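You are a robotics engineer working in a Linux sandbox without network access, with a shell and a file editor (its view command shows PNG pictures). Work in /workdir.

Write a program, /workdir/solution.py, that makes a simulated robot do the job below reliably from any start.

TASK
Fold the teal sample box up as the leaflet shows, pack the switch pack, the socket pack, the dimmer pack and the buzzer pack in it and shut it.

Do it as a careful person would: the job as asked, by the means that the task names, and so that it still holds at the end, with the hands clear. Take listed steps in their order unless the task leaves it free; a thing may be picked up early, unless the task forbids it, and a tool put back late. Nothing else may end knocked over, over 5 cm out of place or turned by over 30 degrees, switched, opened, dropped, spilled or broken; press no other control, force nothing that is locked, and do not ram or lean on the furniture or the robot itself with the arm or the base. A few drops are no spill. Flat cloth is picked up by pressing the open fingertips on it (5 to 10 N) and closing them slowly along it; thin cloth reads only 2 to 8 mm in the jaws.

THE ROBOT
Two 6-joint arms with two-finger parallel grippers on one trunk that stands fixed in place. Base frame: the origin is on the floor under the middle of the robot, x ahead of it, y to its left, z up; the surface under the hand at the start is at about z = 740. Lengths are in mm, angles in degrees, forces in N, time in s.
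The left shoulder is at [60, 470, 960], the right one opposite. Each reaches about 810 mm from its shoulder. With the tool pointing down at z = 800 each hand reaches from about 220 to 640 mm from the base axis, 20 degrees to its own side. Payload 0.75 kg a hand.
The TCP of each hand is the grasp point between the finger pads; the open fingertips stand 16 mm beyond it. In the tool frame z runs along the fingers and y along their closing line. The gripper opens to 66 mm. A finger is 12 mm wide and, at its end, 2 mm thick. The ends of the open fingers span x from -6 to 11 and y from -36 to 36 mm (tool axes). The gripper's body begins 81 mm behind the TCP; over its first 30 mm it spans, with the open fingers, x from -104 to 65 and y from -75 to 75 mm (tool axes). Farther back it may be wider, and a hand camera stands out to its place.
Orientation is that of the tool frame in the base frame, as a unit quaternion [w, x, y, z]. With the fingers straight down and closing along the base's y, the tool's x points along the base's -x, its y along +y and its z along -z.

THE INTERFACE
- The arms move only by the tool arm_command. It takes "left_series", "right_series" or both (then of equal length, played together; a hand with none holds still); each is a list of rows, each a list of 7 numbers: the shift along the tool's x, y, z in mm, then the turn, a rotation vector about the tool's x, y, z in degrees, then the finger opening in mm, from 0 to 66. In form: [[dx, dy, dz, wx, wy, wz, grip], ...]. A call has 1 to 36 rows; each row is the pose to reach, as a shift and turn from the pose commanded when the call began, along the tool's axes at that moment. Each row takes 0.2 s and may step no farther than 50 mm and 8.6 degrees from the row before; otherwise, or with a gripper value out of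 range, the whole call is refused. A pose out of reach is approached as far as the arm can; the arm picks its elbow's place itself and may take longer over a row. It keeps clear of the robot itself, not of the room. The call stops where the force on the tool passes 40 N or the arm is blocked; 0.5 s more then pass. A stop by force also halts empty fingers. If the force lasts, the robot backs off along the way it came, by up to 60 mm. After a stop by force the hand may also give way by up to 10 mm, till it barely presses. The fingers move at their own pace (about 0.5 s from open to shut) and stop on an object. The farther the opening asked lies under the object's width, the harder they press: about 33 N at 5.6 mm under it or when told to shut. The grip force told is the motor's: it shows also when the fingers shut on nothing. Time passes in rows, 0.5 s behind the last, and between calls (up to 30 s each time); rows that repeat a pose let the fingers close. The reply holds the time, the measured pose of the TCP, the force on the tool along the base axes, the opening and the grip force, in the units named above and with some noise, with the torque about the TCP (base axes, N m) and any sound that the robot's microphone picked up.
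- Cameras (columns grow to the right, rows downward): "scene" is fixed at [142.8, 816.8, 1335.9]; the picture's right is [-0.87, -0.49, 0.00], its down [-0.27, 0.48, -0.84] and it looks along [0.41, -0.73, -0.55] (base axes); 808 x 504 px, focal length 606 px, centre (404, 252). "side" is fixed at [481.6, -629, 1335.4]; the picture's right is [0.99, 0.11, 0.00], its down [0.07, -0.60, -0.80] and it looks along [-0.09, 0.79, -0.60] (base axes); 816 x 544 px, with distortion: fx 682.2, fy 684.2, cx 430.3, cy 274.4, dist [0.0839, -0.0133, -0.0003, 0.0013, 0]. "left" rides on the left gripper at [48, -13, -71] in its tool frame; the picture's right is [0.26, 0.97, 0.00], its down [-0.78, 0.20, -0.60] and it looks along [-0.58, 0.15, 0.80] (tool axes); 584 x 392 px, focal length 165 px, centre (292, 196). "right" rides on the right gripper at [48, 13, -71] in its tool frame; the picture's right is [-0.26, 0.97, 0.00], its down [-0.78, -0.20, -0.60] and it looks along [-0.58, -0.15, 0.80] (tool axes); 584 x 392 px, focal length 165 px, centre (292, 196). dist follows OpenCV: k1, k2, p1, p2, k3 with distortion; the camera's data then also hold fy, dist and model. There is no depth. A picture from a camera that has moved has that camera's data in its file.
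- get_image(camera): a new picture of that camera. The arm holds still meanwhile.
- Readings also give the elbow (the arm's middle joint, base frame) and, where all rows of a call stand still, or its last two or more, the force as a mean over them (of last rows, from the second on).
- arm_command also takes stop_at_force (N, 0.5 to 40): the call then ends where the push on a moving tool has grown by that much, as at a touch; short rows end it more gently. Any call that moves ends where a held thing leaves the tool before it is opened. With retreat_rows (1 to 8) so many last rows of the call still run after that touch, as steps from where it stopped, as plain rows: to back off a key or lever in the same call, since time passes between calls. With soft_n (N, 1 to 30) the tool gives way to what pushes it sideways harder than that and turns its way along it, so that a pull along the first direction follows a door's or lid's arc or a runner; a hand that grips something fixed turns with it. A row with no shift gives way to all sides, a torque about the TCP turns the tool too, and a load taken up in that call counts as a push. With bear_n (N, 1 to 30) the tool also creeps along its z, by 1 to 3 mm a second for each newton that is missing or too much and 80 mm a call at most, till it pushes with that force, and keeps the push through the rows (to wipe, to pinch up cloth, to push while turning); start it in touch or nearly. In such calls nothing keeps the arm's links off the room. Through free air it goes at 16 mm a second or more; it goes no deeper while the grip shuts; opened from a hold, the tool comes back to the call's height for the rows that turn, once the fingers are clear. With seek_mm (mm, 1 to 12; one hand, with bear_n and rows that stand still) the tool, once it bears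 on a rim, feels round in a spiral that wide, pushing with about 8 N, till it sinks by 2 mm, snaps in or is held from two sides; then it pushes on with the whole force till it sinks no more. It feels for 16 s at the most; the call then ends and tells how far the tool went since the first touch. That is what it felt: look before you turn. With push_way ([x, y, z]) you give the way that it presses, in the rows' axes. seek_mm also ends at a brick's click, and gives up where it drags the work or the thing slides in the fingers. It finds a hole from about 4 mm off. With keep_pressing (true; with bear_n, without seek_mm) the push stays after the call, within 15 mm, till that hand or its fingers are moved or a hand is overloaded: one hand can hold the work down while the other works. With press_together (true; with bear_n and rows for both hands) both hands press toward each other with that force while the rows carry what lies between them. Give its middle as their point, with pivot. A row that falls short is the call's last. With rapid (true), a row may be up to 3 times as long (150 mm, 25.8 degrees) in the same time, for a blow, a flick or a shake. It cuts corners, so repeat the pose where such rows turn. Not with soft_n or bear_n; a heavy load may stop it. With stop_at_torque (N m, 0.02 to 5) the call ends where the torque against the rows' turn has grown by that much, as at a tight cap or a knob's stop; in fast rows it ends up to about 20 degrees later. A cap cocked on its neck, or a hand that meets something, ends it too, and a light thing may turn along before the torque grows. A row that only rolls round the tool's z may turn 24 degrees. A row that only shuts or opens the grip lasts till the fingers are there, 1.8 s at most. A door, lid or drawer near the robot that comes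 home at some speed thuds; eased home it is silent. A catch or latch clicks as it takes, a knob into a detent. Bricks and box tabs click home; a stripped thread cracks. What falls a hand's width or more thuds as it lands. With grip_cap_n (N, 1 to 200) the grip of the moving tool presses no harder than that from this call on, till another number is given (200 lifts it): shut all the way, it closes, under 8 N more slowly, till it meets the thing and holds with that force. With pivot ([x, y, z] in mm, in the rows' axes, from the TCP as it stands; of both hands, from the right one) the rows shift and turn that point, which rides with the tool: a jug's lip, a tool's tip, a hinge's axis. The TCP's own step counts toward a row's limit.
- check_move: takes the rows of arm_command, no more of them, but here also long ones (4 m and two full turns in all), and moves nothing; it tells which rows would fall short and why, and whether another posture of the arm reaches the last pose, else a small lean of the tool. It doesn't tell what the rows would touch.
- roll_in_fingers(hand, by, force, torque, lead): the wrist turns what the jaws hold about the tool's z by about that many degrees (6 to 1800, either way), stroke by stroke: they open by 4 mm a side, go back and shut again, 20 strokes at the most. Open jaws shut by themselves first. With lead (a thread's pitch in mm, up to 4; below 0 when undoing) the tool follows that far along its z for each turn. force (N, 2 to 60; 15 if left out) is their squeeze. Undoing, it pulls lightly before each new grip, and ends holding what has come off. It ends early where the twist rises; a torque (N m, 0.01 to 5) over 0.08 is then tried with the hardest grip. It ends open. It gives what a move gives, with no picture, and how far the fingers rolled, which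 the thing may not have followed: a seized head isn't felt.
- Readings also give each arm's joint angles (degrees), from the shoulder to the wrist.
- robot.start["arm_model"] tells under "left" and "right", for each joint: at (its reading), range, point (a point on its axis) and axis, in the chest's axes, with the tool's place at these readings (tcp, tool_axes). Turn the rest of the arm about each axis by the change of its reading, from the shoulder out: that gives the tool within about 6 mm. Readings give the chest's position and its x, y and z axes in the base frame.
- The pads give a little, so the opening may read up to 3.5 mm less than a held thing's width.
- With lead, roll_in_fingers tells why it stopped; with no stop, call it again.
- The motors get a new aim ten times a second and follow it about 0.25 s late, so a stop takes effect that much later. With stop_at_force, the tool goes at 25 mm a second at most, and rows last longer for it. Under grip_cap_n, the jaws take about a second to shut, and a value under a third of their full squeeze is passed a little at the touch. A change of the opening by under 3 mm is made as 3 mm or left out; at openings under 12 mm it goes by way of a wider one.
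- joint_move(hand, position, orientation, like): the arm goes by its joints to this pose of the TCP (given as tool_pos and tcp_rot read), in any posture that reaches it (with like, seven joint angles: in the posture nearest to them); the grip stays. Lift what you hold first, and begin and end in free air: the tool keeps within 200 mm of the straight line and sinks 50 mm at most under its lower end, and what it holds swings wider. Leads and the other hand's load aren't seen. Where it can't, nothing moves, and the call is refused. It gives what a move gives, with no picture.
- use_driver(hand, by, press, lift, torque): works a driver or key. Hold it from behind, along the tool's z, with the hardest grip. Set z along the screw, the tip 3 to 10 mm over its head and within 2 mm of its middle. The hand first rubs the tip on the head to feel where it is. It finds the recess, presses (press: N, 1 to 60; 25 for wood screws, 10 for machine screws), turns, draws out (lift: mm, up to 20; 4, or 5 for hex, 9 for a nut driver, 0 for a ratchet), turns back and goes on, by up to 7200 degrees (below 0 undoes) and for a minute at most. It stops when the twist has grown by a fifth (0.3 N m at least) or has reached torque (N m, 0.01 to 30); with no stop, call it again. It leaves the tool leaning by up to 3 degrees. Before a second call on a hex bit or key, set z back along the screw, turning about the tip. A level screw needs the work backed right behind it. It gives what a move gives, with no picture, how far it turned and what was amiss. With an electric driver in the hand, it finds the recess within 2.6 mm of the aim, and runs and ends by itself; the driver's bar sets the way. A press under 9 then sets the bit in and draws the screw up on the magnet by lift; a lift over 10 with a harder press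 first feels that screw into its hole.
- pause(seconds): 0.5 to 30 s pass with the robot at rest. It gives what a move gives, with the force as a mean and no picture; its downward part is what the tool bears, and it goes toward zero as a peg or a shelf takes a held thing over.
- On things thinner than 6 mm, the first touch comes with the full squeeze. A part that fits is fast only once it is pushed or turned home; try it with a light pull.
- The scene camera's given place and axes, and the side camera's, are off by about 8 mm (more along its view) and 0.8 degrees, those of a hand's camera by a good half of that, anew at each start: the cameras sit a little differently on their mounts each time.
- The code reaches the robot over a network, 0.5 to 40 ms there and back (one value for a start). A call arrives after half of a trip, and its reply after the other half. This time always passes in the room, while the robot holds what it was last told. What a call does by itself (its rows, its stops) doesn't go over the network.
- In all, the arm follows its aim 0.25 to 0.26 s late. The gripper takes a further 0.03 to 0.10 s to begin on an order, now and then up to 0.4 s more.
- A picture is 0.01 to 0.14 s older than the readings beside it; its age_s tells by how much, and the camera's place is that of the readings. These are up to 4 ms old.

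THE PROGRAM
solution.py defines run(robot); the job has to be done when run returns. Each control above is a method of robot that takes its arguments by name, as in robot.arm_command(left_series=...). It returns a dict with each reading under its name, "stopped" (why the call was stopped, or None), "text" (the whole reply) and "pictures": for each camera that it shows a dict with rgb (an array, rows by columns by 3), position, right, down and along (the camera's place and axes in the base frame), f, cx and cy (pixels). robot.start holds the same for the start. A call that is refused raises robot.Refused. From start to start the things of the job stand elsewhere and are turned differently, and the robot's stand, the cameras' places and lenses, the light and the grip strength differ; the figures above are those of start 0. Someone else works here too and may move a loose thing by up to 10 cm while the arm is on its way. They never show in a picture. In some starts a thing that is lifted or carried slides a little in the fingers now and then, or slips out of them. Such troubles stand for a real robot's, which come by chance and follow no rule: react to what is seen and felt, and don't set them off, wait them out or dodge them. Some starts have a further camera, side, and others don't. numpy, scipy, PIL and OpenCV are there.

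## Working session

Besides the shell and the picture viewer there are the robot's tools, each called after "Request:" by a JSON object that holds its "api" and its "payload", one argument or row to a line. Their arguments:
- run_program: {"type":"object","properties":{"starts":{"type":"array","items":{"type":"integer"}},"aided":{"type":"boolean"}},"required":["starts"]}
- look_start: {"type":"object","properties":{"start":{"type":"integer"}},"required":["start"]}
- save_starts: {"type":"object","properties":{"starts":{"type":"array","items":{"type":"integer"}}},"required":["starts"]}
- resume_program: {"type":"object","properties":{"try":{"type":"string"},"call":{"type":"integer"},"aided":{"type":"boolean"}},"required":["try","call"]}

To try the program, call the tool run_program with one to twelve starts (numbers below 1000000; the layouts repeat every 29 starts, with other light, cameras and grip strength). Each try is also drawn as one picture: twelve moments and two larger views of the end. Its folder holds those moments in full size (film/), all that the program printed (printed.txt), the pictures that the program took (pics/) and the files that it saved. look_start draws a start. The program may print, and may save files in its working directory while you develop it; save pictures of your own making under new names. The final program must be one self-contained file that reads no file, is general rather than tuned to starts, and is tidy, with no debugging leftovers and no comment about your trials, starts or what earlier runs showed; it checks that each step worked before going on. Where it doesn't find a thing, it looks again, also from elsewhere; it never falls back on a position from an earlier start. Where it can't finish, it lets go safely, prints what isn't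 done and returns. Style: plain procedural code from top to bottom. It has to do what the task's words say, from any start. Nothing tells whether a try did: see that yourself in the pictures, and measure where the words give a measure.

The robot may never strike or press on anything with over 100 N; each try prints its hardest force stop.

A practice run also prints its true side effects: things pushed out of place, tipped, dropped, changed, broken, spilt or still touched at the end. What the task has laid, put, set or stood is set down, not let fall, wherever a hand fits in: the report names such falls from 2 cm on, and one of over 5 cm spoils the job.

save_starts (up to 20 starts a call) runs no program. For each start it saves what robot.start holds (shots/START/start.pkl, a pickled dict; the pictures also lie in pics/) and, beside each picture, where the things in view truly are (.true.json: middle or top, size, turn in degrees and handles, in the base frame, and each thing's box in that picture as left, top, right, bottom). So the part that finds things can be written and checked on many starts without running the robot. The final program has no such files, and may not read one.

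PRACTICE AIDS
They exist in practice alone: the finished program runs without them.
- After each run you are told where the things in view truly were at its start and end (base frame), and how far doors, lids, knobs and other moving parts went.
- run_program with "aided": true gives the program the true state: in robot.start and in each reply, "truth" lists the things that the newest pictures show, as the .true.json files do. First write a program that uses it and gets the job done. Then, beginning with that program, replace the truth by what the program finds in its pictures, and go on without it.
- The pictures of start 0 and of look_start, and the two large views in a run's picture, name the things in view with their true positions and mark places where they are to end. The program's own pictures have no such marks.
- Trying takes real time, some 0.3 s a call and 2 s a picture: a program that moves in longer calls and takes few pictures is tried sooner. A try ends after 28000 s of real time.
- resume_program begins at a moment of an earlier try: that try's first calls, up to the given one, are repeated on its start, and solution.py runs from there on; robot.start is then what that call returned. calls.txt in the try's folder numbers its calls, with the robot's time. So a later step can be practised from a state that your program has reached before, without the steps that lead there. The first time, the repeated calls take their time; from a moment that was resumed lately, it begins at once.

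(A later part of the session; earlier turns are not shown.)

```bash
cd /workdir/src; cat e_plan.py f_find.py
```

```text
# ---------------------------------------------------------------- choosing hands, grips and places

ROOMY, ENOUGH = 9, 3  # the room wanted when a place is chosen, and that needed to go ahead
LENGTH = {"left side": 50.2, "right side": 50.2, "inner wall": 49, "left wing": 42, "right wing": 42, "flap": 42}
SIDES = ["left side", "right side"]
EARS = ["left front ear", "right front ear", "left back ear", "right back ear"]
LID_PARTS = ["left wing", "right wing", "flap"]
BOX_SPOTS = grid(range(320, 501, 15), range(40, 301, 20), range(-30, 61, 15))
REST = {hand: (np.array([300.0, 340 * SIDE[hand], 990]), DOWN, 66) for hand in HANDS}
PACK_SPOTS = grid(range(270, 571, 25), range(-330, 421, 25), range(0, 360, 30))
BOX_GRIPS = list(itertools.product((0, 180), (0, 10, -10, 18, -18)))
TABLE_GRIPS = list(itertools.product((0, 90, 180, 270), (0, 15, -15, 30, -30, 42, -42)))


def leaflet_distance(points):
    """The distance from the leaflet, whose face leans back."""
    if S["leaflet"] is None:
        return np.full(points.shape[:-1], 999.0)
    width, length, lean = LEAFLET
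    own = unplaced(points, S["leaflet"]) @ rot(1, lean)
    return np.max([-own[..., 0], own[..., 0] - 200, np.abs(own[..., 1]) - width / 2, own[..., 2] - length], 0)


def pack_distance(points, spot):
    return cuboid_distance(unplaced(points, spot), PACK * EZ / 2, PACK / 2)


def room(hand, p, R, opening, packs):
    """How much room a hand has at poses, toward its joints' limits, the trunk, the table, the leaflet and packs."""
    q, stretch, _ = inverse(hand, p, R)
    balls = arm_balls(hand, p, R, opening)
    gap = np.hypot(np.maximum(balls[..., 0] - CHEST[0], 0), np.maximum(balls[..., 2] - CHEST[1], 0))
    gap = np.minimum(gap, leaflet_distance(balls))
    gap[..., 8:] = np.minimum(gap[..., 8:], balls[..., 8:, 2] - TABLE + 8)
    for name in packs:
        gap = np.minimum(gap, pack_distance(balls, S["packs"][name]) + ENOUGH)
    joints = 2 * np.minimum(q - JOINT_LOW, JOINT_HIGH - q).min(-1)
    return np.min([(gap - RADII).min(-1), 603 - stretch, stretch - 230, joints, 2 * q[..., 4] - 6], 0), q


def stroke_room(hand, poses, spot, packs):
    """The least room along each of many strokes, given in the frame of a thing at spot or else of the base."""
    space, q = room(hand, *(poses if spot is None else placed_pose(poses, spot)), packs)
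    return np.where((np.abs(np.diff(q, axis=-2)) > 170).any((-1, -2)), -99, space.min(-1))


def strokes(ways, poses_of, cost_of=lambda way: 0):
    ways = list(ways)
    return ways, stacked(stacked(poses_of(way)) for way in ways), np.array([cost_of(way) for way in ways], float)


def presses(points, azimuths, leans):
    """The ways to hold the box down at one of these points, clear of its upright sides."""
    ways = []
    for way in itertools.product(points, azimuths, leans, (0, 90, 180, 270)):
        balls = hand_balls(*press_pose(way))
        balls[:, 0] = np.abs(balls[:, 0])
        if (cuboid_distance(balls, [88, 0, 26], [6, 127, 26]) - RADII[:len(balls)]).min() > 3:
            ways.append(way)
    return strokes(ways, lambda way: [press_pose(way), press_pose(way, 60)], lambda way: way[2] / 10)


@functools.cache
def choices(step):
    """For a step: the working hand's strokes, the helping hand's, and the gaps between the two hands."""
    rolls, helping, together = (1, -1), None, slice(None)
    if step in LENGTH:
        first, deep = 63 - LENGTH[step], LENGTH[step] + 4 if step != "inner wall" else 15
        along = (0, 25, -25, 45, -45) if step in SIDES else (0, 30, -30) if step in ("flap", "inner wall") else (0,)
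        working = strokes(itertools.product(rolls, along), lambda way: [
            lever_pose(step, way, inset, height, tilt, opening) for inset, height, tilt, opening in (
                (first, 75, 0, 66), (first, 4, -2, 66), (first, 4, 20, 62), (first, 4, 41, 56),
                (deep, 4, 30, 35))], lambda way: abs(way[1]) / 10)
    elif step in EARS:
        working = strokes(itertools.product(rolls, (0, 12, 22)), lambda way: [ear_pose(step, way, 0, 36, 60)] + [
            ear_pose(step, way, angle) for angle in range(0, 171, 34)], lambda way: way[1] / 3)
        helping = presses([(x, y, CARD) for x in (-55, 0, 55) for y in (-158, 0, 160)], range(0, 360, 30), (20, 38))
    elif step == "roll":
        working = strokes(itertools.product(rolls, (0, 30, -30), (0, 10, -10, 20, -20, 28, -28)), lambda way: [
            front_pose(way, -190, 6, 28), front_pose(way, -130, 70, 28)] + [
            roll_pose(way, *row) for row in ROLL[::2]] + [front_pose(way, -65.5, 16, 0, 10)],
            lambda way: abs(way[2]) / 3 + abs(way[1]) / 15)
        helping = presses([(x, y, CARD) for x in (-25, 0, 25) for y in (15, 30)], range(45, 136, 15), (25, 33))
        together = slice(0, 5)
    elif step == "seat":
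        working = strokes(itertools.product(rolls, (0, 12, -12)), lambda way: [seat_pose(way, 40), seat_pose(way, 0)],
                          lambda way: abs(way[1]) / 3)
    elif step in ("tip up", "tip down"):
        working = strokes(itertools.product(rolls, (0, 30, -30), (0, 15, -15)), lambda way: [
            tip_up_pose(way, 0, 34, 60), tip_up_pose(way, 40, 34, 60)] + [
            tip_up_pose(way, angle) for angle in range(0, 97 if step == "tip up" else 49, 16)],
            lambda way: abs(way[2]) / 3 + abs(way[1]) / 15)
    elif step == "pack":
        working = strokes(BOX_GRIPS, lambda way: [shifted(pack_pose(way, height), [*place, 0]) for place in PACK_PLACES
                                                  for height in (70, CARD)], lambda way: abs(way[1]) / 3)
    else:
        working = strokes(itertools.product(rolls, (0, 30, -30)), lambda way: [
            lid_pose(way, 22, 0), lid_pose(way, 60, 0), lid_pose(way, 90, 0), lid_pose(way, 90, 30),
            corner_pose(way, 37), corner_pose(way, 10), shifted(lid_pose(way, 22, 0), [0, 40, 0]),
            shifted(lid_pose(way, 22, 0), [0, 40, 95])], lambda way: abs(way[1]) / 15)
        helping = strokes(itertools.product(rolls, (-90, -105, -75, -120, -60)), lambda way: [
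            guide_pose(way, -105, 80), guide_pose(way, -52, 78), guide_pose(way, -55, 58)],
            lambda way: abs(way[1] + 90) / 6)
        together = slice(0, 5)
    if helping is None:
        return working, None, None, None
    gaps = [[ball_gap(a[together], b) for b in hand_balls(*helping[1])] for a in hand_balls(*working[1])]
    return working, helping, np.array(gaps), together


def best_way(step, spot, packs, least=ENOUGH):
    """(score, room, hand, its way, the other hand's way) for a step with the box at spot, or None."""
    working, helping, gaps, together = choices(step)
    found = []
    for hand in HANDS:
        space = stroke_room(hand, working[1], spot, packs)[:, None]
        if space.max() < least:
            continue
        cost = working[2][:, None]
        if helping:
            space = np.minimum(np.minimum(space, gaps + 6), stroke_room(OTHER[hand], helping[1], spot, packs))
            cost = cost + helping[2] - 5 * np.array([S["holding"] == (OTHER[hand], way) for way in helping[0]])
        score = np.where(space >= least, np.minimum(space, 20) - cost, -np.inf)
        for i, j in zip(*np.unravel_index(np.argsort(-score, None)[:12], score.shape)):
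            if space[i, j] < least:
                break
            if helping:
                arms = [arm_balls(h, *placed_pose([x[k] for x in poses], spot))
                        for h, poses, k in ((hand, working[1], i), (OTHER[hand], helping[1], j))]
                if ball_gap(arms[0][together], arms[1]) + 6 < least:
                    continue
            found.append((score[i, j], space[i, j], hand, working[0][i], helping[0][j] if helping else None))
            break
    return max(found, key=lambda f: f[0], default=None)


def between(a, b):
    count = int(max(norm((b - a)[:2]) / 20, abs(b[2] - a[2]) / 6)) + 1
    return np.linspace(a, b, count + 1)


def box_room(spots):
    """For each spot: how well the box is borne by the table and clear of trunk and leaflet, and of each pack."""
    points = card_points(S["angles"])
    card, upright = placed_at_each(points, spots), points[:, 2] > 12
    floor = placed_at_each(grid((-70, 70), (-60, 60), [0]), spots)
    space = np.min([unplaced(floor, S["edge"])[..., 0].min(1), leaflet_distance(card).min(1) - 8,
                    (card[..., 0] - np.where(upright, CHEST[0] + 10, 110)).min(1)], 0)
    return space, {name: pack_distance(card, spot).min(1) for name, spot in S["packs"].items()}


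def wall_grip(spots):
    """The best (hand, way) to slide the box along these spots by a wall, or None."""
    walls = ["front wall"] if S["angles"]["front wall"] > 80 else [name for name in SIDES if S["angles"][name] > 65]
    found = []
    for hand, way in itertools.product(HANDS, itertools.product(walls, (0, 25, -25), (1, -1), (0, 20, -20))):
        above, pinch = wall_pose(way, 36, 60), wall_pose(way)
        poses = [placed_pose(above, spots[0]), *(placed_pose(pinch, s) for s in spots), placed_pose(above, spots[-1])]
        space = stroke_room(hand, stacked(poses), None, ())
        if space >= ENOUGH:
            found.append((min(space, 20) - abs(way[1]) / 10 - abs(way[3]) / 4, hand, way))
    return max(found)[1:] if found else None


def route_to(goal):
    """(packs in the way, legs) for sliding the box to the goal, each leg a list of spots; None if there is no way."""
    here = np.array(S["box"], float)
    least = min(box_room(here[None])[0][0], 0) - 3
    turns = sorted({wrap(goal[2] - here[2]), wrap(goal[2] - here[2]) - 360 * np.sign(wrap(goal[2] - here[2]))}, key=abs)
    found = []
    for turn in turns[:1 + (abs(turns[0]) > 120)]:
        end = np.r_[goal[:2], here[2] + turn]
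        for via in [None, *grid((0, -60, 60), (0, 80, -80), (0, -turn / 2, turn / 2))[1:]]:
            stops = [here, end] if via is None else [here, (here + end) / 2 + via, end]
            legs = [between(a, b) for a, b in zip(stops, stops[1:])]
            space, gaps = box_room(np.concatenate(legs)[1:])
            if space.min() > least:
                struck = [name for name, gap in gaps.items() if gap.min() < 10]
                found.append((len(struck) + 0.4 * len(legs), struck, legs))
                if not struck:
                    break
    for _, struck, legs in sorted(found, key=lambda f: f[0])[:6]:
        if all(wall_grip(leg) for leg in legs):
            return struck, legs
    return None


def roomy_steps(steps, spot, least=ROOMY):
    """How many of the steps in a row have this much room with the box at spot, and their mean score."""
    rooms = []
    for step in steps:
        key = (step, least, *np.round(spot))
        if key not in S["rooms"]:
            way = best_way(step, spot, (), least)
            S["rooms"][key] = way and way[0]
        under = {"left wing": [-60, 197, 0], "right wing": [60, 197, 0], "flap": [0, 235, 0], "left side": [-80, 0, 0],
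                 "inner wall": [0, -120, 0], "tip up": [0, 200, 0]}.get(step, [0, 0, 0])
        if S["rooms"][key] is None or unplaced(placed(under, spot), S["edge"])[0] < 8:
            break
        rooms.append(S["rooms"][key])
    return len(rooms), np.mean(rooms or [0])


def better_spot(steps):
    """The packs to move aside and the legs that take the box to a good place for the next steps, or None."""
    space, gaps = box_room(BOX_SPOTS)
    crowd = sum(np.clip((30 - gap) / 20, 0, 1) for gap in gaps.values())
    cost = 7 * crowd + norm((BOX_SPOTS - S["box"])[:, :2]) / 60 + np.abs(wrap(BOX_SPOTS[:, 2] - S["box"][2])) / 30
    ranked = []
    for spot, price in sorted(zip(BOX_SPOTS[space > 0], cost[space > 0]), key=lambda pair: pair[1]):
        if len(ranked) > 5 and 4 * len(steps) + 20 - price < ranked[5][0]:
            break
        count, score = roomy_steps(steps, spot)
        if count:
            ranked = sorted(ranked + [(4 * count + 8 * (count == len(steps)) + 0.6 * score - price, spot)],
                            key=lambda pair: -pair[0])
    for _, spot in ranked[:12]:
        route = route_to(spot)
        if route:
            return route
    return None


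def stroke_balls(step, hand, way, helper):
    """Where the hands go in a step."""
    parts = zip((hand, OTHER[hand]), choices(step)[:2], (way, helper))
    return np.concatenate([hand_balls(*placed_pose([x[options[0].index(chosen)] for x in options[1]], S["box"]))
                           for _, options, chosen in parts if chosen])


def card_now():
    return placed(card_points(S["angles"]), S["box"])


def grip_scores(hand, grips, spots, name, by_card=False):
    """For each spot of a pack and each grip: how good it is for this hand; below zero where it has no room."""
    p, R, opening = stacked(pack_pose(grip) for grip in grips)
    p, R = placed_at_each(p, spots), rot(2, spots[:, 2])[:, None] @ R
    opening, others = np.broadcast_to(opening, p.shape[:2]), [other for other in S["packs"] if other != name]
    space = np.minimum(*(room(hand, p + height * EZ, R, opening, others)[0] for height in (0, 70)))
    if by_card:
        balls = hand_balls(p, R, opening)
        gaps = gaps_between(balls.reshape(-1, 3), card_now()).min(1).reshape(balls.shape[:-1])
        space = np.minimum(space, (gaps - RADII[:gaps.shape[-1]]).min(-1) + ENOUGH)
    return np.where(space >= 0, 10 + np.minimum(space, 15) - np.abs(np.array(grips)[:, 1]) / 5, -99)


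def best_carry(name, goals, grips, price=0):
    """The best (hand, grip, goal) to take a pack to one of these spots, or None."""
    found = []
    for hand in HANDS:
        here = grip_scores(hand, grips, S["packs"][name][None], name, by_card=True)[0]
        usable = [grip for grip, score in zip(grips, here) if score > 0]
        if usable and len(goals):
            there = grip_scores(hand, usable, goals, name)
            rolls = [inverse(hand, placed_at_each(p, spots), rot(2, spots[:, 2])[:, None] @ R)[0][..., 5]
                     for p, R, _ in [stacked(map(pack_pose, usable))] for spots in (goals, S["packs"][name][None])]
            score = here[here > 0] + there - np.abs(rolls[0] - rolls[1]) / 40 - np.reshape(price, (-1, 1))
            i, j = np.unravel_index(np.where(there > 0, score, -np.inf).argmax(), score.shape)
            if there[i, j] > 0:
                found.append((score[i, j], hand, usable[j], goals[i]))
    return max(found, key=lambda f: f[0])[1:] if found else None


def free_spots(name, avoided=np.zeros((0, 3))):
    """The spots on the table where a pack can be put down, clear of all things and of these points."""
    middles = PACK_SPOTS[::12] * [1, 1, 0] + (TABLE + 15) * EZ
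    across, along, _ = unplaced(middles, S["edge"]).T
    free = (across > 45) & (along > S["table's span"][0]) & (along < S["table's span"][1])
    free &= (gaps_between(middles, np.r_[card_now(), avoided]).min(1) > 62) & (leaflet_distance(middles) > 70)
    for other, spot in S["packs"].items():
        free &= (other == name) | (norm(middles[:, :2] - spot[:2]) > 88)
    return PACK_SPOTS[np.repeat(free, 12)]


def path_room(hand, q, opening):
    """The least gap to all things and to the other arm at each of these postures."""
    p, R = forward(hand, q)
    opening, cargo = np.full(len(q), opening), S[hand]["cargo"]
    balls = np.concatenate([arm_balls(hand, p, R, opening), p[:, None] + cargo @ np.swapaxes(R, 1, 2)], 1)
    points, other = balls.reshape(-1, 3), arm_balls(OTHER[hand], *wanted(OTHER[hand]))
    gap = np.min([gaps_between(points, card_now()).min(1) - 3, (gaps_between(points, other) - RADII).min(1) + 4,
                  points[:, 2] - TABLE, *(pack_distance(points, spot) for spot in S["packs"].values())], 0)
    gap = gap.reshape(balls.shape[:2]) - np.r_[RADII, np.full(len(cargo), 3)]
    return np.minimum(gap.min(1), room(hand, p, R, opening, ())[0])


def free_path(hand, goal):
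    """The poses of a way by the joints to the goal, and by how much it keeps clear; it may be tight at its ends."""
    start, found = wanted(hand), []
    for rise, vias in itertools.product((0, 35, 75, 130), ([], [REST[hand]])):
        stops = [start, shifted(start, rise * EZ), *vias, shifted(goal, rise * EZ), goal]
        q = inverse(hand, *stacked(stops)[:2])[0].clip(JOINT_LOW, JOINT_HIGH)
        counts = np.ceil((np.abs(np.diff(q, axis=0)) / [4, 4, 4, 7, 7, 7]).max(1)).astype(int)
        q = np.concatenate([q[:1]] + [np.linspace(a, b, n + 1)[1:] for a, b, n in zip(q, q[1:], counts)])
        fine = np.concatenate([np.linspace(q[:-1], q[1:], 4)[:3].swapaxes(0, 1).reshape(-1, 6), q[-1:]])
        space, p = path_room(hand, fine, max(start[2], goal[2])), forward(hand, fine)[0]
        needed = np.minimum(10, np.minimum(*(space[k] - 2 + 0.1 * norm(p - p[k]) for k in (0, -1))))
        margin = min((space - needed).min(), 0)
        found.append((margin - len(q) / 50, margin, [(*forward(hand, x), goal[2]) for x in q[1:]] or [goal]))
        if margin == 0 and not vias:
            break
    return max(found, key=lambda f: f[0])[:0:-1]


# ---------------------------------------------------------------- going places and looking

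# Ways to look at the box: height of the fingertips, lean toward the shoulder and across that, roll about the fingers.
LOOKOUTS = [(125, 0, 0, 0), (85, 35, 20, -70), (75, 35, -25, 30), (85, -10, 20, 70), (75, 12, -25, -30),
            (95, 12, 12, 100)]


def travel(hand, goal, carrying=False):
    """Take a hand through free air to a pose of the base frame, sending the other one away if it is in the way."""
    for _ in range(3):
        path, margin = free_path(hand, goal)
        if margin < -3 and not at_rest(OTHER[hand]) and not is_holding(OTHER[hand]) and goal is not REST[hand]:
            rest(OTHER[hand])
            path, margin = free_path(hand, goal)
        if margin < -15:
            raise GiveUp(f"the {hand} hand has no free way")
        if go(hand, path, step=46, turn=8, carrying=carrying):
            return True
        if carrying:
            return False
        go(hand, [shifted(wanted(hand), 30 * EZ)])
    raise GiveUp(f"the {hand} hand is blocked")


def at_rest(hand):
    return norm(wanted(hand)[0] - REST[hand][0]) < 20


def is_holding(hand):
    return S["holding"] is not None and S["holding"][0] == hand


def let_up():
    """The hand that holds the box down comes off it."""
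    if S["holding"]:
        hand, S["holding"] = S["holding"][0], None
        pose = wanted(hand)
        go(hand, [shifted(pose, 8 * EZ), shifted(pose, 35 * EZ - 40 * pose[1][:, 2])])


def rest(hand):
    if is_holding(hand):
        let_up()
    if not at_rest(hand):
        travel(hand, REST[hand])


def lookout(hand, point, style):
    """A pose of this style from which the hand's camera sees a point of the table, as near to it as there is room."""
    height, lean, sway, roll = style
    out = unit((point - SHOULDER[hand]) * [1, 1, 0])
    across = np.cross(EZ, out) * SIDE[hand]
    R = frame(out * np.tan(np.radians(lean + 15 * (hand == "right"))) + across * np.tan(np.radians(sway)) - EZ,
              across * SIDE[hand]) @ rot(2, roll * SIDE[hand])
    for back, up in sorted(itertools.product(range(0, 201, 25), (0, 40, 80)), key=sum):
        p = point - back * out + (height + up) * EZ - R @ TIP
        q, stretch, _ = inverse(hand, p, R)
        if stretch < 590 and path_room(hand, q[None], 66)[0] > 15:
            return p, R, 66
    return None


def find_box(views, anywhere=False):
    """The spot at which the box, folded as it is, fits these pictures best."""
    evidence = [box_evidence(view, S["angles"], S["box"]) for view in views]
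    if anywhere:
        return best_spot(evidence, grid(range(240, 580, 22), range(-150, 420, 22), range(-180, 180, 12)), 22, 12)[0]
    return best_spot(evidence, S["box"] + grid(*[range(-126, 127, 18)] * 2, range(-36, 37, 9)), 18, 9)[0]


def apart(a, b):
    """How far the box's rim moves between two spots."""
    return norm(np.subtract(a, b)[:2]) + 2 * abs(wrap(a[2] - b[2]))


def note_packs(view, misfit=1.5):
    """Take over the places of those loose packs that show clearly in a picture and are not where they were."""
    for name in S["loose"]:
        found = find_pack(view, name)
        if found and found[0] < misfit and (name not in S["packs"] or norm((found[1] - S["packs"][name])[:2]) > 18):
            if norm(found[1][:2] - view["at"][:2]) < 330 or view["camera"] not in HANDS:
                S["packs"][name] = found[1]


def see_box(hand, unsure=(), guesses=({},)):
    """Look at the box, from elsewhere if need be. unsure: how far creases may be off; guesses: how they may stand."""
    unsure, known = dict(unsure), S["angles"]
    for attempt, style in enumerate(LOOKOUTS):
        view, fits = look(hand), []
        for searching in (False, True):
            for guess in guesses:
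                S["angles"] = {**known, **guess}
                fits.append(track_box(view, find_box([view]) if searching else S["box"], unsure))
            S["angles"] = known
            fit = max(filter(None, fits), key=lambda f: f["count"] * f["share"], default=None)
            if fit and fit["share"] > 0.65:
                break
        if fit:
            S["box"] = fit["spot"]
            if all(fit["spread"][(9 + NAMES.index(name),) * 2] < 3 ** 2 for name in unsure) or attempt > 1:
                S["angles"] = {name: angle * (name in unsure or abs(angle) > 3) for name, angle in fit["angles"].items()}
                note_packs(view)
                return
        elif attempt:
            S["box"] = find_box([look(camera) for camera in S["cameras"]])
        pose = lookout(hand, placed([0, 30, 0], S["box"]), (style[0] + 25, *style[1:]))
        if pose:
            travel(hand, pose)
    raise GiveUp("the box cannot be made out")


def look_for_pack(name):
    """Find a pack that is not where it was thought to be."""
    last = S["packs"].pop(name, None)
    places = [] if last is None else [("left" if last[1] > 30 else "right", last[:2])]
    for hand, place in [(camera, None) for camera in S["cameras"]] + places + [
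            ("right", (400, -130)), ("right", (520, -200)), ("left", (400, 150)), ("left", (400, 330))]:
        if place is not None:
            pose = lookout(hand, np.r_[place, TABLE], (170, 0, 0, 0))
            if pose is None:
                continue
            travel(hand, pose)
        note_packs(look(hand), 2.5)
        if name in S["packs"]:
            return
    raise GiveUp(f"the {name} cannot be found")


def fit_blank(view, spot):
    """Where a camera stands, going by the flat blank at this spot; or None."""
    fit = fit_box(view, spot, FLAT, doubts(0, 10, 3), (30, 24, 16, 10, 5, 3, 3))
    return fit if fit and fit["count"] > 60 and fit["share"] > 0.55 else None


def survey(views, spot):
    """Place the cameras of the first pictures by the blank, then find the packs, the leaflet and the table's edge."""
    fits = [fit_blank(view, spot) for view in views]
    views = [fit["view"] if fit else view for fit, view in zip(fits, views)]
    S["fixed"] = {view["camera"]: (view["axes"], view["at"]) for view in views if view["camera"] not in HANDS}
    for name in PACK_COLOURS:
        found = [(f[0] + norm(placed([0, 0, 0], f[1]) - view["at"]) / view["f"][0] + (fit is None), f[1])
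                 for view, fit in zip(views, fits) for f in [find_pack(view, name)] if f]
        if found:
            S["packs"][name] = min(found, key=lambda f: f[0])[1]
    views = [view for view, fit in zip(views, fits) if fit] or views
    S["leaflet"], S["edge"] = find_leaflet(views), find_table_edge(views)
    along = unplaced([[*thing[:2], TABLE] for thing in [spot, *S["packs"].values()]], S["edge"])[:, 1]
    S["table's span"] = along.min() - 45, along.max() + 200


def arm_errors(sightings, moved_at):
    """Fit the joints' offsets, the hand cameras' mounts and the blank's spot before and from a sighting on."""
    def misses(x):
        rows = [x[:24] / np.tile([.7, .7, .7, 2.5, 2.5, 2.5, .45, .45, .45, .4, .3, .5], 2), (x - start)[24:] / 60]
        for k, (hand, q, fit, weights) in enumerate(sightings):
            own, spot = x[:24].reshape(2, 12)[HANDS.index(hand)], x[27:] if k >= moved_at else x[24:27]
            p, R = forward(hand, q + own[:6])
            at = placed(unplaced(p + R @ (S[hand]["mount"] + own[9:]), spot), fit["spot"])
            axes = rot(2, fit["spot"][2] - spot[2]) @ R @ exp_rot(own[6:9]) @ S[hand]["view"]
            rows.append(weights @ np.r_[at - fit["view"]["at"], log_rot(axes @ fit["view"]["axes"].T)])
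        return np.concatenate(rows)

    start = np.r_[np.zeros(24), sightings[0][2]["spot"], sightings[-1][2]["spot"]]
    rough = least_squares(misses, start, max_nfev=4).x
    return least_squares(misses, rough, loss="soft_l1", f_scale=2, max_nfev=8)


def calibrate(first_views):
    """Look at the flat blank in many postures, to learn where the hands truly are. Gives the blank's first spot."""
    sightings = []
    for hand, style in [(hand, None) for hand in HANDS] + list(itertools.product(HANDS[::-1], LOOKOUTS)):
        if style:
            rest(OTHER[hand])
            pose = lookout(hand, placed([0, 30, 0], S["box"]), style)
            if pose is None:
                continue
            travel(hand, pose)
        view = look(hand) if style else first_views[hand]
        fit = fit_blank(view, find_box([view]))
        if fit:
            spread = fit["spread"][3:9, 3:9] * 0.25 + np.diag([.25, .25, .25, .05, .05, .05]) ** 2
            sightings.append((hand, S[hand]["read"], fit, np.linalg.cholesky(np.linalg.inv(spread)).T))
            S["box"] = fit["spot"]
    if min(sum(seen[0] == hand for seen in sightings) for hand in HANDS) < 2:
        raise GiveUp("the flat box cannot be made out")
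    errors = arm_errors(sightings, 0)
    first, splits = errors.x[27:], range(1, len(sightings)) if np.abs(errors.fun).max() > 6 else []
    for split in (arm_errors(sightings, k) for k in splits):
        if split.cost + 15 < errors.cost and apart(split.x[24:27], split.x[27:]) > 8:
            errors, first = split, split.x[24:27]
    for hand, own in zip(HANDS, errors.x[:24].reshape(2, 12)):
        S[hand].update(offset=own[:6], view=exp_rot(own[6:9]) @ S[hand]["view"], mount=S[hand]["mount"] + own[9:])
    S["box"] = errors.x[27:]
    return first


def look_round():
    """Find all things, and learn the arms' errors."""
    start = S["robot"].start
    S.update(reply=start, clicks=0, fixed={}, angles=dict(FLAT), packs={}, loose=list(PACK_COLOURS), rooms={},
             holding=None, plan=None, box=np.array([400.0, 150, 0]),
             cameras=[camera for camera in start["pictures"] if camera not in HANDS])
    for hand in HANDS:
        mount, view = camera_mount(hand, start["pictures"][hand])
        S[hand] = dict(offset=np.zeros(6), mount=mount, view=view, opening=66, cargo=np.zeros((0, 3)))
        rest_at(hand, joint_reading(start, hand), (SLACK_LOW + SLACK_HIGH) / 2)
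        S[hand]["told"] = told_mount(hand, start["pictures"][hand])
    views = {camera: view_of(camera, picture) for camera, picture in start["pictures"].items()}
    S["box"] = find_box([views[camera] for camera in ("scene", *HANDS)], anywhere=True)
    survey(list(views.values()), S["box"])
    survey(list(views.values()), calibrate(views))
    for name in PACK_COLOURS:
        if name not in S["packs"]:
            look_for_pack(name)
```

```bash
cd /workdir/src; cat g_skill.py h_main.py z_dev.py
```

```text
# ---------------------------------------------------------------- making room

def on_box(pose):
    return placed_pose(pose, S["box"])


def come_to(hand, pose):
    """Bring a hand to a pose over the box and look. False if the box has been moved meanwhile."""
    spot, goal, now = S["box"], on_box(pose), wanted(hand)
    if norm(goal[0] - now[0]) > 50 or norm(log_rot(goal[1] @ now[1].T)) > 25:
        travel(hand, goal)
        see_box(hand)
    return apart(spot, S["box"]) < 20


def pinch(hand, pose, thickest, force):
    """Come down with open jaws and shut them on card. Whether they hold some."""
    go(hand, [on_box(pose)], grip_cap_n=force)
    settle(hand, 1.5)
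    go(hand, [on_box(shifted(pose, 0, 0))], hold=4, touching=True)
    return 0.8 < width(hand) < thickest


def carry(name, hand, grip, goal, floor=0):
    """Take a pack to a spot on the table or on the box's floor. False if it has to be planned anew."""
    spot, size = S["packs"][name], PACK[grip[0] // 90 % 2]
    rest(OTHER[hand])
    travel(hand, placed_pose(pack_pose(grip, 62), spot))
    view = look(hand)
    found = find_pack(view, name)
    if found is None:
        look_for_pack(name)
        return False
    seen = S["packs"][name] = np.r_[found[1][:2], spot[2] + wrap(2 * (found[1][2] - spot[2])) / 2]
    if norm((seen - spot)[:2]) > 20 or abs(seen[2] - spot[2]) > 20:
        return False
    go(hand, [placed_pose(pack_pose(grip, height), seen) for height in (40, 26)], grip_cap_n=12)
    settle(hand)
    go(hand, [placed_pose(pack_pose(grip), seen)])
    reached = norm(tip_of(measured(hand)) - tip_of(wanted(hand))) < 6
    if reached:
        go(hand, [placed_pose(pack_pose(grip, 0, -15), seen)], hold=4, touching=True)
    if not reached or abs(width(hand) - size) > 5:
        go(hand, [placed_pose(pack_pose(grip, height), seen) for height in (0, 0, 0, 62)])
        return False
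    p, R, _ = pack_pose(grip)
    S[hand]["cargo"] = (grid((-.5, 0, .5), (-.5, 0, .5), [0]) * PACK - p) @ R
    del S["packs"][name]
    high = 68 if floor else 12
    held = go(hand, [placed_pose(pack_pose(grip, 14, -15), seen)], carrying=True) and travel(
        hand, placed_pose(pack_pose(grip, high, -15), goal), carrying=True)
    S[hand]["cargo"] = np.zeros((0, 3))
    if abs(width(hand) - size) > 5:
        S["packs"][name] = np.r_[tip_of(measured(hand))[:2], 0]
        go(hand, [shifted(wanted(hand), 50 * EZ, 66)])
        return None
    if not held:
        travel(hand, placed_pose(pack_pose(grip, high, -15), goal), carrying=True)
    go(hand, [placed_pose(pack_pose(grip, floor + 7, -15), goal)], carrying=True)
    go(hand, [placed_pose(pack_pose(grip, floor, -15), goal)], push=-3 * EZ, step=4, carrying=True)
    go(hand, [placed_pose(pack_pose(grip, floor, 8), goal)], hold=2, touching=True)
    go(hand, [placed_pose(pack_pose(grip, height, 8), goal) for height in (floor + 25, 70)])
    S["packs"][name] = np.array(goal)
    return True


def put_aside(name, avoided):
    """Move a pack out of the way of these points."""
    for _ in range(5):
        spots = free_spots(name, avoided)
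        price = norm((spots - S["packs"][name])[:, :2]) / 40 + np.clip(260 - norm((spots - S["box"])[:, :2]), 0, 99) / 10
        move = best_carry(name, spots, TABLE_GRIPS, price)
        if move is None:
            break
        done = carry(name, *move)
        if done:
            return
        if done is None:
            look_for_pack(name)
    raise GiveUp(f"the {name} is in the way and cannot be moved")


def slide_box(struck, legs):
    """Slide the box by a wall along these legs, after clearing the packs from its way."""
    let_up()
    for name in struck:
        put_aside(name, placed_at_each(card_points(S["angles"])[::2], np.concatenate(legs)[::2]).reshape(-1, 3))
    for leg in legs:
        hand, way = wall_grip(leg)
        rest(OTHER[hand])
        if not come_to(hand, wall_pose(way, 36, 65)):
            return
        go(hand, [on_box(wall_pose(way, 36, 50))])
        if pinch(hand, wall_pose(way, 36), 12, 25):
            go(hand, [placed_pose(wall_pose(way), spot) for spot in leg[1:]], step=16, turn=4.5, touching=True)
            tip, R, _ = measured(hand)
            yaw = log_rot(R @ wall_pose(way)[1].T)[2]
            S["box"] = np.r_[(tip - rot(2, yaw) @ wall_pose(way)[0])[:2], yaw]
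        go(hand, [on_box(wall_pose(way, 30, height)) for height in (0, 0, 0, 45, 75)])
        see_box(hand)


def make_room(steps, needed=1):
    """Slide the box, if it has a wall to be taken by, till the first so many of these steps have room."""
    for least in (ROOMY - 3, ENOUGH, ENOUGH, ENOUGH):
        if roomy_steps(steps[:needed], S["box"], least)[0] == needed:
            return
        route = max(S["angles"][name] for name in SIDES) > 65 and not S["angles"]["floor"] > 10 and better_spot(steps)
        if not route or apart(route[1][-1][-1], S["box"]) < 8:
            return
        slide_box(*route)


def plan_for(step):
    """The hand, its way and the other hand's way for a step. Packs that are in the way are put aside."""
    if S["plan"] is None or S["plan"][0] != step or apart(S["plan"][1], S["box"]) > 20:
        make_room(WORK[WORK.index(step):WORK.index("seat") + 1] or WORK[WORK.index(step):])
        for _ in range(4):
            way = best_way(step, S["box"], S["packs"])
            tight = way or best_way(step, S["box"], (), 0)
            if tight is None:
                raise GiveUp(f"no hand reaches the box for the {step}")
            balls = stroke_balls(step, *tight[2:])
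            gaps = {name: (pack_distance(balls, spot) - RADII[:balls.shape[1]]).min()
                    for name, spot in S["packs"].items()}
            if way or min(gaps.values(), default=0) >= 0:
                break
            let_up()
            put_aside(min(gaps, key=gaps.get), balls.reshape(-1, 3))
        S["plan"] = step, S["box"], tight[2:]
    hand, way, helper = S["plan"][2]
    if S["holding"] != (OTHER[hand], helper):
        let_up()
    if helper is None:
        rest(OTHER[hand])
    return hand, way, helper


def hold_down(hand, way, pose_at, force):
    """Let a hand press the box on the table; pose_at gives its pose at a height. False if the box has been moved."""
    if S["holding"] != (hand, way):
        if not come_to(hand, pose_at(75)):
            return False
        go(hand, [on_box(pose_at(60)), on_box(pose_at(5))])
        settle(hand, 1.5)
    if not np.any(S[hand]["load"]):
        go(hand, [on_box(pose_at(1))], push=-force * EZ)
    S["holding"] = hand, way
    return True


def make_way(hand, helper_pose):
    """Send the working hand away if it is where the helping hand has to go."""
    if not is_holding(OTHER[hand]):
        poses = stacked([on_box(helper_pose), on_box(shifted(helper_pose, 75 * EZ))])
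        if ball_gap(arm_balls(OTHER[hand], *poses), arm_balls(hand, *wanted(hand))) < 15:
            rest(hand)


# ---------------------------------------------------------------- folding

# For each lever-folded panel: the crease that yields, how far a stroke goes, the rest angle wanted and the least one.
LEVERED = {"left side": ("left side", 136, 81, 72), "right side": ("right side", 136, 81, 72),
           "inner wall": ("wall top", 90, 15, 10), "left wing": ("left wing", 172, 94, 90),
           "right wing": ("right wing", 172, 94, 90), "flap": ("flap", 135, 68, 55)}


def lever(name, hand, way, start, end):
    """One stroke: a fingertip pins the card beside the crease while the other lifts the panel's edge over it."""
    inset, rows = lever_stroke(LENGTH[name], start, end)
    out, far = rot(2, S["box"][2]) @ PANELS[name][2], rows[-1][0] > 95

    def pose(height, tilt, opening, squeeze=0, back=0):
        return on_box(lever_pose(name, way, inset + back, height, tilt, opening, squeeze))

    _, tilt, gap = rows[0]
    edge, wide = LENGTH[name] * sin(start), 66 - 6 - LENGTH[name] * cos(start) - 1.5 * sin(start) - inset
    go(hand, [pose(edge + 14, tilt, 66, back=min(wide, 0) * (start > 20))], grip_cap_n=14 if far else 8, step=35)
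    if start > 20:
        settle(hand, 1.5)
        go(hand, [pose(edge - 8, tilt, 66, back=min(wide, 0))])
    for _ in range(3):
        go(hand, [pose(7, tilt, 66)], hold=1)
        settle(hand)
        go(hand, [pose(4, tilt, 66, back=0.5)], push=-10 * EZ)
        go(hand, [pose(4, tilt, gap, 5)], push=-10 * EZ - 2 * out, hold=2)
        if start >= 8 or -4 < width(hand) - gap < 2.5:
            break
        go(hand, [pose(8, tilt, width(hand))])
        tilt += 0.7 * np.sign(width(hand) - gap)
    rows = rows[:0:-4][::-1]
    go(hand, [pose(4, *row[1:], 4) for row in rows], push=-(16 if far else 11) * EZ - 3 * out)
    reached = atan(measured(hand)[1][:, 2] @ out, -measured(hand)[1][2, 2]), width(hand)
    rows = [row for row in rows if row[1] < reached[0] + 4 and row[2] > reached[1] - 8] or rows[:1]
    back = [row for row in rows[::-2] if row[0] > 0.55 * rows[-1][0] + 3] or rows[-1:]
    go(hand, [pose(4, *row[1:]) for row in back], push=-8 * EZ)
    angle, tilt, gap = back[-1]
    wide = min(66, gap + 10)
    go(hand, [pose(8, tilt, gap, -2), pose(9, tilt, wide), pose(9 + 10 * cos(tilt), tilt, wide, back=10 * sin(tilt)),
              pose(LENGTH[name] * sin(angle) + 12, 0, 66), pose(90, 0, 66)])
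    return rows[-1][0]


def fold_panel(name):
    """Lever a panel over, stroke by stroke, till it rests far enough up."""
    crease, end, goal, least = LEVERED[name]
    idle = 0
    for _ in range(12):
        start = S["angles"][crease]
        if start >= goal or (idle > 1 and start >= least) or idle > 3:
            break
        hand, way, _ = plan_for(name)
        if not come_to(hand, lever_pose(name, way, lever_stroke(LENGTH[name], start, end)[0], 90, 0, 66)):
            continue
        start = max(S["angles"][crease], 0)
        reached = lever(name, hand, way, start, min(end, 135) if start < 55 else end)
        expected = max(start, rest_after(reached) - 12 * (crease != name))
        S["angles"][crease] = (start + expected) / 2
        see_box(hand, {crease: max(6, (expected - start) / 3)})
        idle += S["angles"][crease] < start + 1.5
    if S["angles"][crease] < least:
        raise GiveUp(f"the {name} does not stay up")


def fold_sides():
    ways = {name: best_way(name, S["box"], (), 0) for name in SIDES}
    for name in sorted(SIDES, key=lambda name: -ways[name][1] if ways[name] and ways[name][1] < ROOMY else (
            -ROOMY if ways[name] else 99)):
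        fold_panel(name)


def fold_ear(name):
    """Pinch an ear and turn it far enough in that it rests square to its side."""
    side, goal = PANELS[name][0], 86 if "back" in name else 83
    for attempt in range(6):
        if S["angles"][name] >= goal - 2 * attempt + 2:
            return
        hand, way, helper = plan_for(name)
        make_way(hand, press_pose(helper))
        if not hold_down(OTHER[hand], helper, lambda height: press_pose(helper, height), 14):
            continue
        if not come_to(hand, ear_pose(name, way, S["angles"][name], 36, 65)):
            continue
        start, leaning = S["angles"][name], PANELS[side][2] * 27 / np.tan(np.radians(S["angles"][side]))
        go(hand, [on_box(shifted(ear_pose(name, way, start, 36, 45), leaning))])
        angle = start
        if pinch(hand, shifted(ear_pose(name, way, start, 36), leaning), 5, 30):
            turned = go(hand, [on_box(ear_pose(name, way, a)) for a in np.arange(start, 173, 6)], hold=1, touching=True)
            angle = 88 if turned else np.clip(ear_angle(name, hand, way), start, 88)
            go(hand, [on_box(ear_pose(name, way, a)) for a in np.linspace(ear_angle(name, hand, way), angle, 12)],
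               touching=True)
        go(hand, [on_box(ear_pose(name, way, angle, *row)) for row in ((12, 0), (20, 0), (22, 45), (36, 70))])
        S["angles"][name] = angle * 0.95
        see_box(hand, {name: 8})
    raise GiveUp(f"the {name} does not stay in")


def ear_angle(name, hand, way):
    """How far the hand that pinches an ear has turned it."""
    angles = np.arange(0, 175, 2)
    return angles[np.argmin([norm(log_rot(on_box(ear_pose(name, way, a))[1] @ measured(hand)[1].T)) for a in angles])]


def roll_over(hand, way):
    """Raise the front wall by the inner wall's edge, and take that over and down inside."""
    go(hand, [on_box(front_pose(way, *point, 26)) for point in [(RAISE[0][0], 50), RAISE[0]]], grip_cap_n=30)
    settle(hand, 1.2)
    go(hand, [on_box(front_pose(way, *point, 26)) for point in RAISE[1:]], touching=True)
    poses = [on_box(roll_pose(way, *row)) for row in ROLL]
    bias = follow(hand, poses[:5], way[0])
    let_up()
    follow(hand, poses[5:], way[0], bias)


def squeeze_shut(hand, way):
    """Squeeze the inner wall to the front wall till its tabs stand over their slots. Whether they do."""
    for lift in (41, 46, 36, 50):
        go(hand, [on_box(roll_pose(way, -52, z, 0, -73)) for z in (24, 24, 24, lift)], touching=True)
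        go(hand, [on_box(front_pose(way, -65.5, lift, 0))], hold=10, touching=True, grip_cap_n=200)
        for z in (28, 22, 17):
            go(hand, [on_box(front_pose(way, -65.5, z, 0))], hold=1, touching=True)
        if width(hand) < 9.5:
            break
    shut = width(hand) < 9.5
    z = unplaced(tip_of(measured(hand)), S["box"])[2]
    go(hand, [on_box(front_pose(way, -65.5, z, 0))], touching=True)
    go(hand, [on_box(front_pose(way, -63, height, 0, 34)) for height in (z, z, z, 60, 95)])
    return shut


def roll_front():
    """Stand the front wall up and roll the inner wall over the ears."""
    for _ in range(5):
        fold_panel("inner wall")
        hand, way, helper = plan_for("roll")
        make_way(hand, press_pose(helper))
        if not hold_down(OTHER[hand], helper, lambda height: press_pose(helper, height), 16):
            continue
        if not come_to(hand, front_pose(way, RAISE[0][0], 75, 26)):
            continue
        S["clicks"] = 0
        roll_over(hand, way)
        squeeze_shut(hand, way)
        S["angles"].update({"front wall": 90, "wall top": 80, "inner wall": 100, **dict.fromkeys(SIDES, 88),
                            **dict.fromkeys(EARS[:2], 90)})
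        see_box(hand)
        if S["angles"]["front wall"] > 80:
            return
        break
    raise GiveUp("the front wall does not stay rolled over")


def seat_tabs():
    """Press on the rolled wall till the inner wall's tabs click into the floor."""
    for attempt in range(4):
        if S["clicks"] >= 2 or (S["clicks"] and attempt > 1):
            break
        hand, way, _ = plan_for("seat")
        if come_to(hand, seat_pose(way, 45)):
            go(hand, [on_box(seat_pose(way, 6))])
            settle(hand, 1.2)
            for force in (10, 18 + 4 * attempt):
                go(hand, [on_box(seat_pose(way, 0))], push=-force * EZ, hold=1)
            go(hand, [on_box(seat_pose(way, 45))])
    if not S["clicks"]:
        raise GiveUp("the front wall's tabs do not click home")
    S["angles"].update({"wall top": 87, "inner wall": 93})


def tip_tray(step, angles):
    """Take the tray by its front wall, and tip it about the back wall's crease through these angles."""
    for _ in range(4):
        hand, way, _ = plan_for(step)
        if not come_to(hand, tip_up_pose(way, S["angles"]["floor"], 34, 70)):
            continue
        start = S["angles"]["floor"]
        go(hand, [on_box(tip_up_pose(way, start, 34, 50))])
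        held = pinch(hand, tip_up_pose(way, start, 34), 11, 200)
        if held:
            for end in angles:
                arc = np.linspace(start, end, int(abs(end - start) / 4) + 2)[1:]
                go(hand, [on_box(shifted(tip_up_pose(way, a), -3 * EZ * (end > start))) for a in arc], touching=True)
                start = end
        go(hand, [on_box(tip_up_pose(way, start, 34, height)) for height in (0, 0, 0, 45, 75)])
        back = max(S["angles"]["back wall"], 33 * held)
        see_box(hand, guesses=[{"floor": 0, "back wall": back}] + [
            {"floor": a, "back wall": a} for a in (26, 34, 42) if start > 0])
        if held:
            return
    raise GiveUp("the tray cannot be tipped")


def fold_back_wall():
    """Crease the back wall by tipping the tray up, and leave the tray tipped so that the lid lies on the table."""
    make_room(["tip up", *LID_PARTS, "tip down"], 5)
    stay = roomy_steps(LID_PARTS, S["box"], ENOUGH)[0] == 3
    tip_tray("tip up", (96, 38 if stay else 0))
    if not stay:
        make_room(["tip down", *LID_PARTS], 4)
        tip_tray("tip down", (38,))
    if S["angles"]["back wall"] < 20:
        raise GiveUp("the back wall does not stay up")


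def fold_lid_parts():
    for name in LID_PARTS:
        if S["angles"]["back wall"] - S["angles"]["floor"] > 12:
            tip_tray("tip down", (38,))
        fold_panel(name)
    if S["angles"]["floor"] > 5:
        tip_tray("tip down", (0,))


# ---------------------------------------------------------------- packing and shutting

def lies_in_box(hand, name):
    """Whether the pack is seen on the box's floor."""
    found = find_pack(look(hand), name, CARD)
    return found is not None and (np.abs(unplaced(placed([0, 0, 0], found[1]), S["box"])[:2]) < [60, 45]).all()


def pack_in(name):
    """Put a pack in the box, by way of a spot on the table if no hand reaches both."""
    place = PACK_PLACES[list(PACK_COLOURS).index(name)]
    if len(S["loose"]) == len(PACK_COLOURS):
        make_room(["pack", "lid"], 2)
    for _ in range(8):
        goals = np.array([[*placed([*place, 0], S["box"])[:2], S["box"][2] + turn] for turn in (0, 180)])
        move, floor = best_carry(name, goals, BOX_GRIPS), CARD
        if move is None:
            spots = free_spots(name)
            onward = np.max([np.where(grip_scores(hand, BOX_GRIPS, goals, name).max(0) > 0,
                                      grip_scores(hand, BOX_GRIPS, spots, name), -99).max(1) for hand in HANDS], 0)
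            move, floor = best_carry(name, spots[onward > 14], TABLE_GRIPS, -onward[onward > 14]), 0
        if move is None:
            raise GiveUp(f"no hand reaches the {name}")
        done = carry(name, *move, floor)
        if done is None or (done and floor):
            if lies_in_box(move[0], name) or done:
                S["loose"].remove(name)
                del S["packs"][name]
                return
            look_for_pack(name)
    raise GiveUp(f"the {name} cannot be taken")


def bring_lid_down(hand, way, helper):
    """Swing the lid over, guide its flap in behind the front wall, press it home and come off it gently."""
    other, back, lid = OTHER[hand], S["angles"]["back wall"] - 9, max(S["angles"]["lid"] - 5, 0)
    go(hand, [on_box(shifted(lid_pose(way, back, lid), [0, 40, 0]))])
    go(hand, [on_box(lid_pose(way, a, lid)) for a in np.linspace(back, 90, 12)]
       + [on_box(lid_pose(way, 90, a)) for a in np.linspace(lid, 55, 11)], touching=True)
    S["holding"] = None
    go(other, [on_box(guide_pose(helper, *point)) for point in ((-69, 62), (-105, 85))])
    go(hand, [on_box(corner_pose(way, 37))], touching=True)
    go(other, [on_box(guide_pose(helper, -95, 80))])
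    go(other, [on_box(guide_pose(helper, -48, 80))], touching=True)
    for tilt, point in ((33, (-50, 73)), (29, (-52, 66)), (25, (-53, 62))):
        go(other, [on_box(guide_pose(helper, *point))], touching=True)
        go(hand, [on_box(corner_pose(way, tilt))], touching=True)
    go(other, [on_box(guide_pose(helper, *point)) for point in ((-100, 75), (-130, 110))])
    go(hand, [on_box(corner_pose(way, 13))], hold=2, touching=True)
    go(hand, [on_box(lid_top_pose(way, 51.5, 5))], hold=2, touching=True)
    go(hand, [on_box(lid_top_pose(way, z, 0)) for z in (53, 54.5, 56, 58, 61, 65, 70) for _ in range(2)], touching=True)
    go(hand, [on_box(lid_top_pose(way, 140, 0))])


def shut_lid():
    for _ in range(5):
        hand, way, helper = plan_for("lid")
        make_way(hand, guide_pose(helper, -66.5, 55))
        if not hold_down(OTHER[hand], helper, lambda height: guide_pose(helper, -66.5, 54.3 + height), 14):
            continue
        behind = lid_pose(way, S["angles"]["back wall"] - 9, max(S["angles"]["lid"] - 5, 0))
        if not come_to(hand, shifted(behind, [0, 40, 95])):
            continue
        bring_lid_down(hand, way, helper)
        S["angles"].update({"back wall": 88, "lid": 92, "flap": 88})
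        see_box(hand, guesses=[{}] + [{"back wall": back, "lid": lid, "flap": 75}
                                      for back in (50, 65, 80) for lid in (45, 60)])
        if S["angles"]["back wall"] + S["angles"]["lid"] > 174:
            return
    raise GiveUp("the lid does not stay shut")


# ---------------------------------------------------------------- the job

WORK = [*SIDES, *EARS, "inner wall", "roll", "seat", "tip up", *LID_PARTS, "tip down", "pack", "lid"]
STEPS = [("find the things", look_round, ()), ("fold the sides up", fold_sides, ()),
         *((f"turn the {name} in", fold_ear, (name,)) for name in EARS),
         ("roll the front wall over", roll_front, ()), ("seat its tabs", seat_tabs, ()),
         ("fold the back wall up", fold_back_wall, ()), ("fold the lid's wings and flap", fold_lid_parts, ()),
         *((f"put the {name} in", pack_in, (name,)) for name in PACK_COLOURS), ("shut the lid", shut_lid, ())]


def hands_clear():
    """Open each hand where it is, lift it and take it out of the way."""
    S["holding"] = None
    for hand in HANDS:
        p, R, opening = measured(hand)
        if tip_of((p, R, opening))[2] < TABLE + 100:
            go(hand, [(p + height * EZ, R, min(opening + 12, 66)) for height in (1, 1, 1, 80)])
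    for hand in HANDS:
        rest(hand)


def run(robot):
    S["robot"] = robot
    todo = list(STEPS)
    try:
        while todo:
            _, action, arguments = todo[0]
            action(*arguments)
            todo.pop(0)
    except (GiveUp, robot.Refused) as reason:
        print(f"Stopped: {reason}. Not done: " + "; ".join(step[0] for step in todo) + ".")
    try:
        hands_clear()
    except (GiveUp, robot.Refused) as reason:
        print(f"The hands stay above the table: {reason}.")


# ======== dev hooks
import sys,pickle,time,traceback
D=dict(n=0,last={},t0=time.process_time(),obs=[])
SHORT={'left side':'LS','right side':'RS','left front ear':'LF','right front ear':'RF','left back ear':'LB','right back ear':'RB','front wall':'FW','wall top':'WT','inner wall':'IW','back wall':'BW','lid':'LID','left wing':'LW','right wing':'RW','flap':'FL'}
LOG=open('log.txt','w',buffering=1)
def f0(v): return ' '.join(f'{x:.0f}' for x in v)
def f1(v): return ' '.join(f'{x:.1f}' for x in v)
def tangles():
    T={t['name'].replace('teal sample box','').strip().replace('lid wing','wing').replace('lid flap','flap'):t for t in (D.get('truth') or [])}
    return T,{n:T[n]['now'] for n in SHORT if n in T and 'now' in T[n]}
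def tline():
    T,A=tangles();out=[]
    if '' in T:
        b=T[''];k=f"{f0(b['centre'][:2])} y{b['yaw']:.0f} z{b['centre'][2]-740:.0f} t{b['tilt']}"
        if k!=D['last'].get('b'): D['last']['b']=k;out.append(k)
    for n,a in A.items():
        if abs(a-D['last'].get(n,0))>=1: D['last'][n]=a;out.append(f'{SHORT[n]}={a:.0f}')
    for n in PACK_COLOURS:
        if n in T:
            k=f"{f0(T[n]['centre'])} y{T[n]['yaw']:.0f} t{T[n]['tilt']}"
            if k!=D['last'].get(n): D['last'][n]=k;out.append(n[:3]+':'+k)
    return ' '.join(out)
def log(*a): print(f"{D['n']} t{S.get('reply',{}).get('time_s',0):.0f}",*a,file=LOG)
class Proxy:
    def __init__(s,r): s.r=r;s.start=r.start;s.Refused=r.Refused;D['truth']=r.start.get('truth')
    def __getattr__(s,k):
        def f(**a):
            r=getattr(s.r,k)(**a);D['n']+=1;D['truth']=r.get('truth') or D.get('truth');return r
        return f
_go=go
def go(hand,poses,*a,**k):
    ok=_go(hand,poses,*a,**k);fr=sys._getframe(1);r=S['reply'];m=measured(hand)
    log(f"{fr.f_code.co_name}:{fr.f_lineno}",hand[0],'+['+f0(unplaced(tip_of(m,1),S['box']))+'] -['+f0(unplaced(tip_of(m,-1),S['box']))+']',f"e{norm(tip_of(m)-tip_of(wanted(hand))):.1f} w{m[2]:.1f} F{norm(np.array(r[hand+'_ft_force'])):.0f} |",tline(),*re.findall('heard:.*',r['text']),'' if ok else 'STOP '+str(r['stopped'])[:80])
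    return ok
_track=track_box
def track_box(view,spot,unsure):
    f=_track(view,spot,unsure);A=tangles()[1]
    D['obs'].append(dict(n=D['n'],view={k:view[k] for k in('camera','rgb','dist','at','f','centre','axes','clear')},spot=spot,unsure=unsure,angles=dict(S['angles']),true=A,tb=tangles()[0].get('')))
    log(' track',view['camera'],f and f"d[{f1(f['spot']-S['box'])}] at {f1(f['spot'])} n{f['count']} s{f['share']:.2f} "+' '.join(f"{SHORT[n]}={f['angles'][n]:.0f}/{A.get(n,-1):.0f}"+(f"~{f['spread'][(9+NAMES.index(n),)*2]**.5:.1f}" if n in unsure else '') for n in SHORT if n in unsure or abs(f['angles'][n]-A.get(n,f['angles'][n]))>4))
    return f
_look=look
def look(c):
    p=c in HANDS and measured(c)[0];v=_look(c)
    if c in HANDS and norm(measured(c)[0]-p)>.5: log(' crept',f1(measured(c)[0]-p))
    return v
def logged(name,show=lambda r:r):
    fn=globals()[name]
    def w(*a,**k):
        t=time.process_time();r=fn(*a,**k);log(' '+name,*[x for x in a if isinstance(x,str)],show(r),f'{time.process_time()-t:.1f}s');return r
    globals()[name]=w
np.set_printoptions(precision=1,suppress=True,linewidth=200)
logged('plan_for');logged('better_spot',lambda r:r and (r[0],[l[-1] for l in r[1]]));logged('best_carry');logged('free_path',lambda r:(len(r[0]),round(r[1],1)))
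logged('arm_errors',lambda r:(round(r.cost),np.abs(r.fun).max().round(1),r.x[24:],r.x[:6],r.x[12:18]));logged('fit_blank',lambda f:f and (int(f['count']),round(f['share'],2)));logged('survey',lambda r:(S['packs'],S['leaflet'],S['edge']))
def marked(i,text,action):
    def w(*a):
        if i: pickle.dump((D['n'],{k:v for k,v in S.items() if k not in('robot','rooms','reply')}|{'reply':{k:v for k,v in S['reply'].items() if k!='pictures'},'rooms':{}}),open(f'state_{i}.pkl','wb'))
        log('STEP',i,text);action(*a)
        print(f"{i}:{D['n']}/{S['reply'].get('time_s',0):.0f}s",end=' ')
    return w
STEPS=[(t,marked(i,t,f),a) for i,(t,f,a) in enumerate(STEPS)]
_run=run
def run(robot):
    global STEPS
    STEPS=STEPS[FIRST:LAST+1]
    if STATE: D['n'],s=pickle.loads(bytes.fromhex(STATE));S.update(s)
    try: _run(Proxy(robot))
    except Exception as e: log(traceback.format_exc());print('CRASH',repr(e)[:100],[(f.name,f.lineno) for f in traceback.extract_tb(e.__traceback__)[-3:]])
    print(f"cpu {time.process_time()-D['t0']:.0f}",' '.join(f'{SHORT[n]}={a:.0f}' for n,a in tangles()[1].items()))
    for o in D['obs']: o['view']['rgb']=cv2.imencode('.png',o['view']['rgb'])[1];o['view']['clear']=cv2.imencode('.png',o['view']['clear'])[1]
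    pickle.dump(D['obs'],open('obs.pkl','wb'))
```

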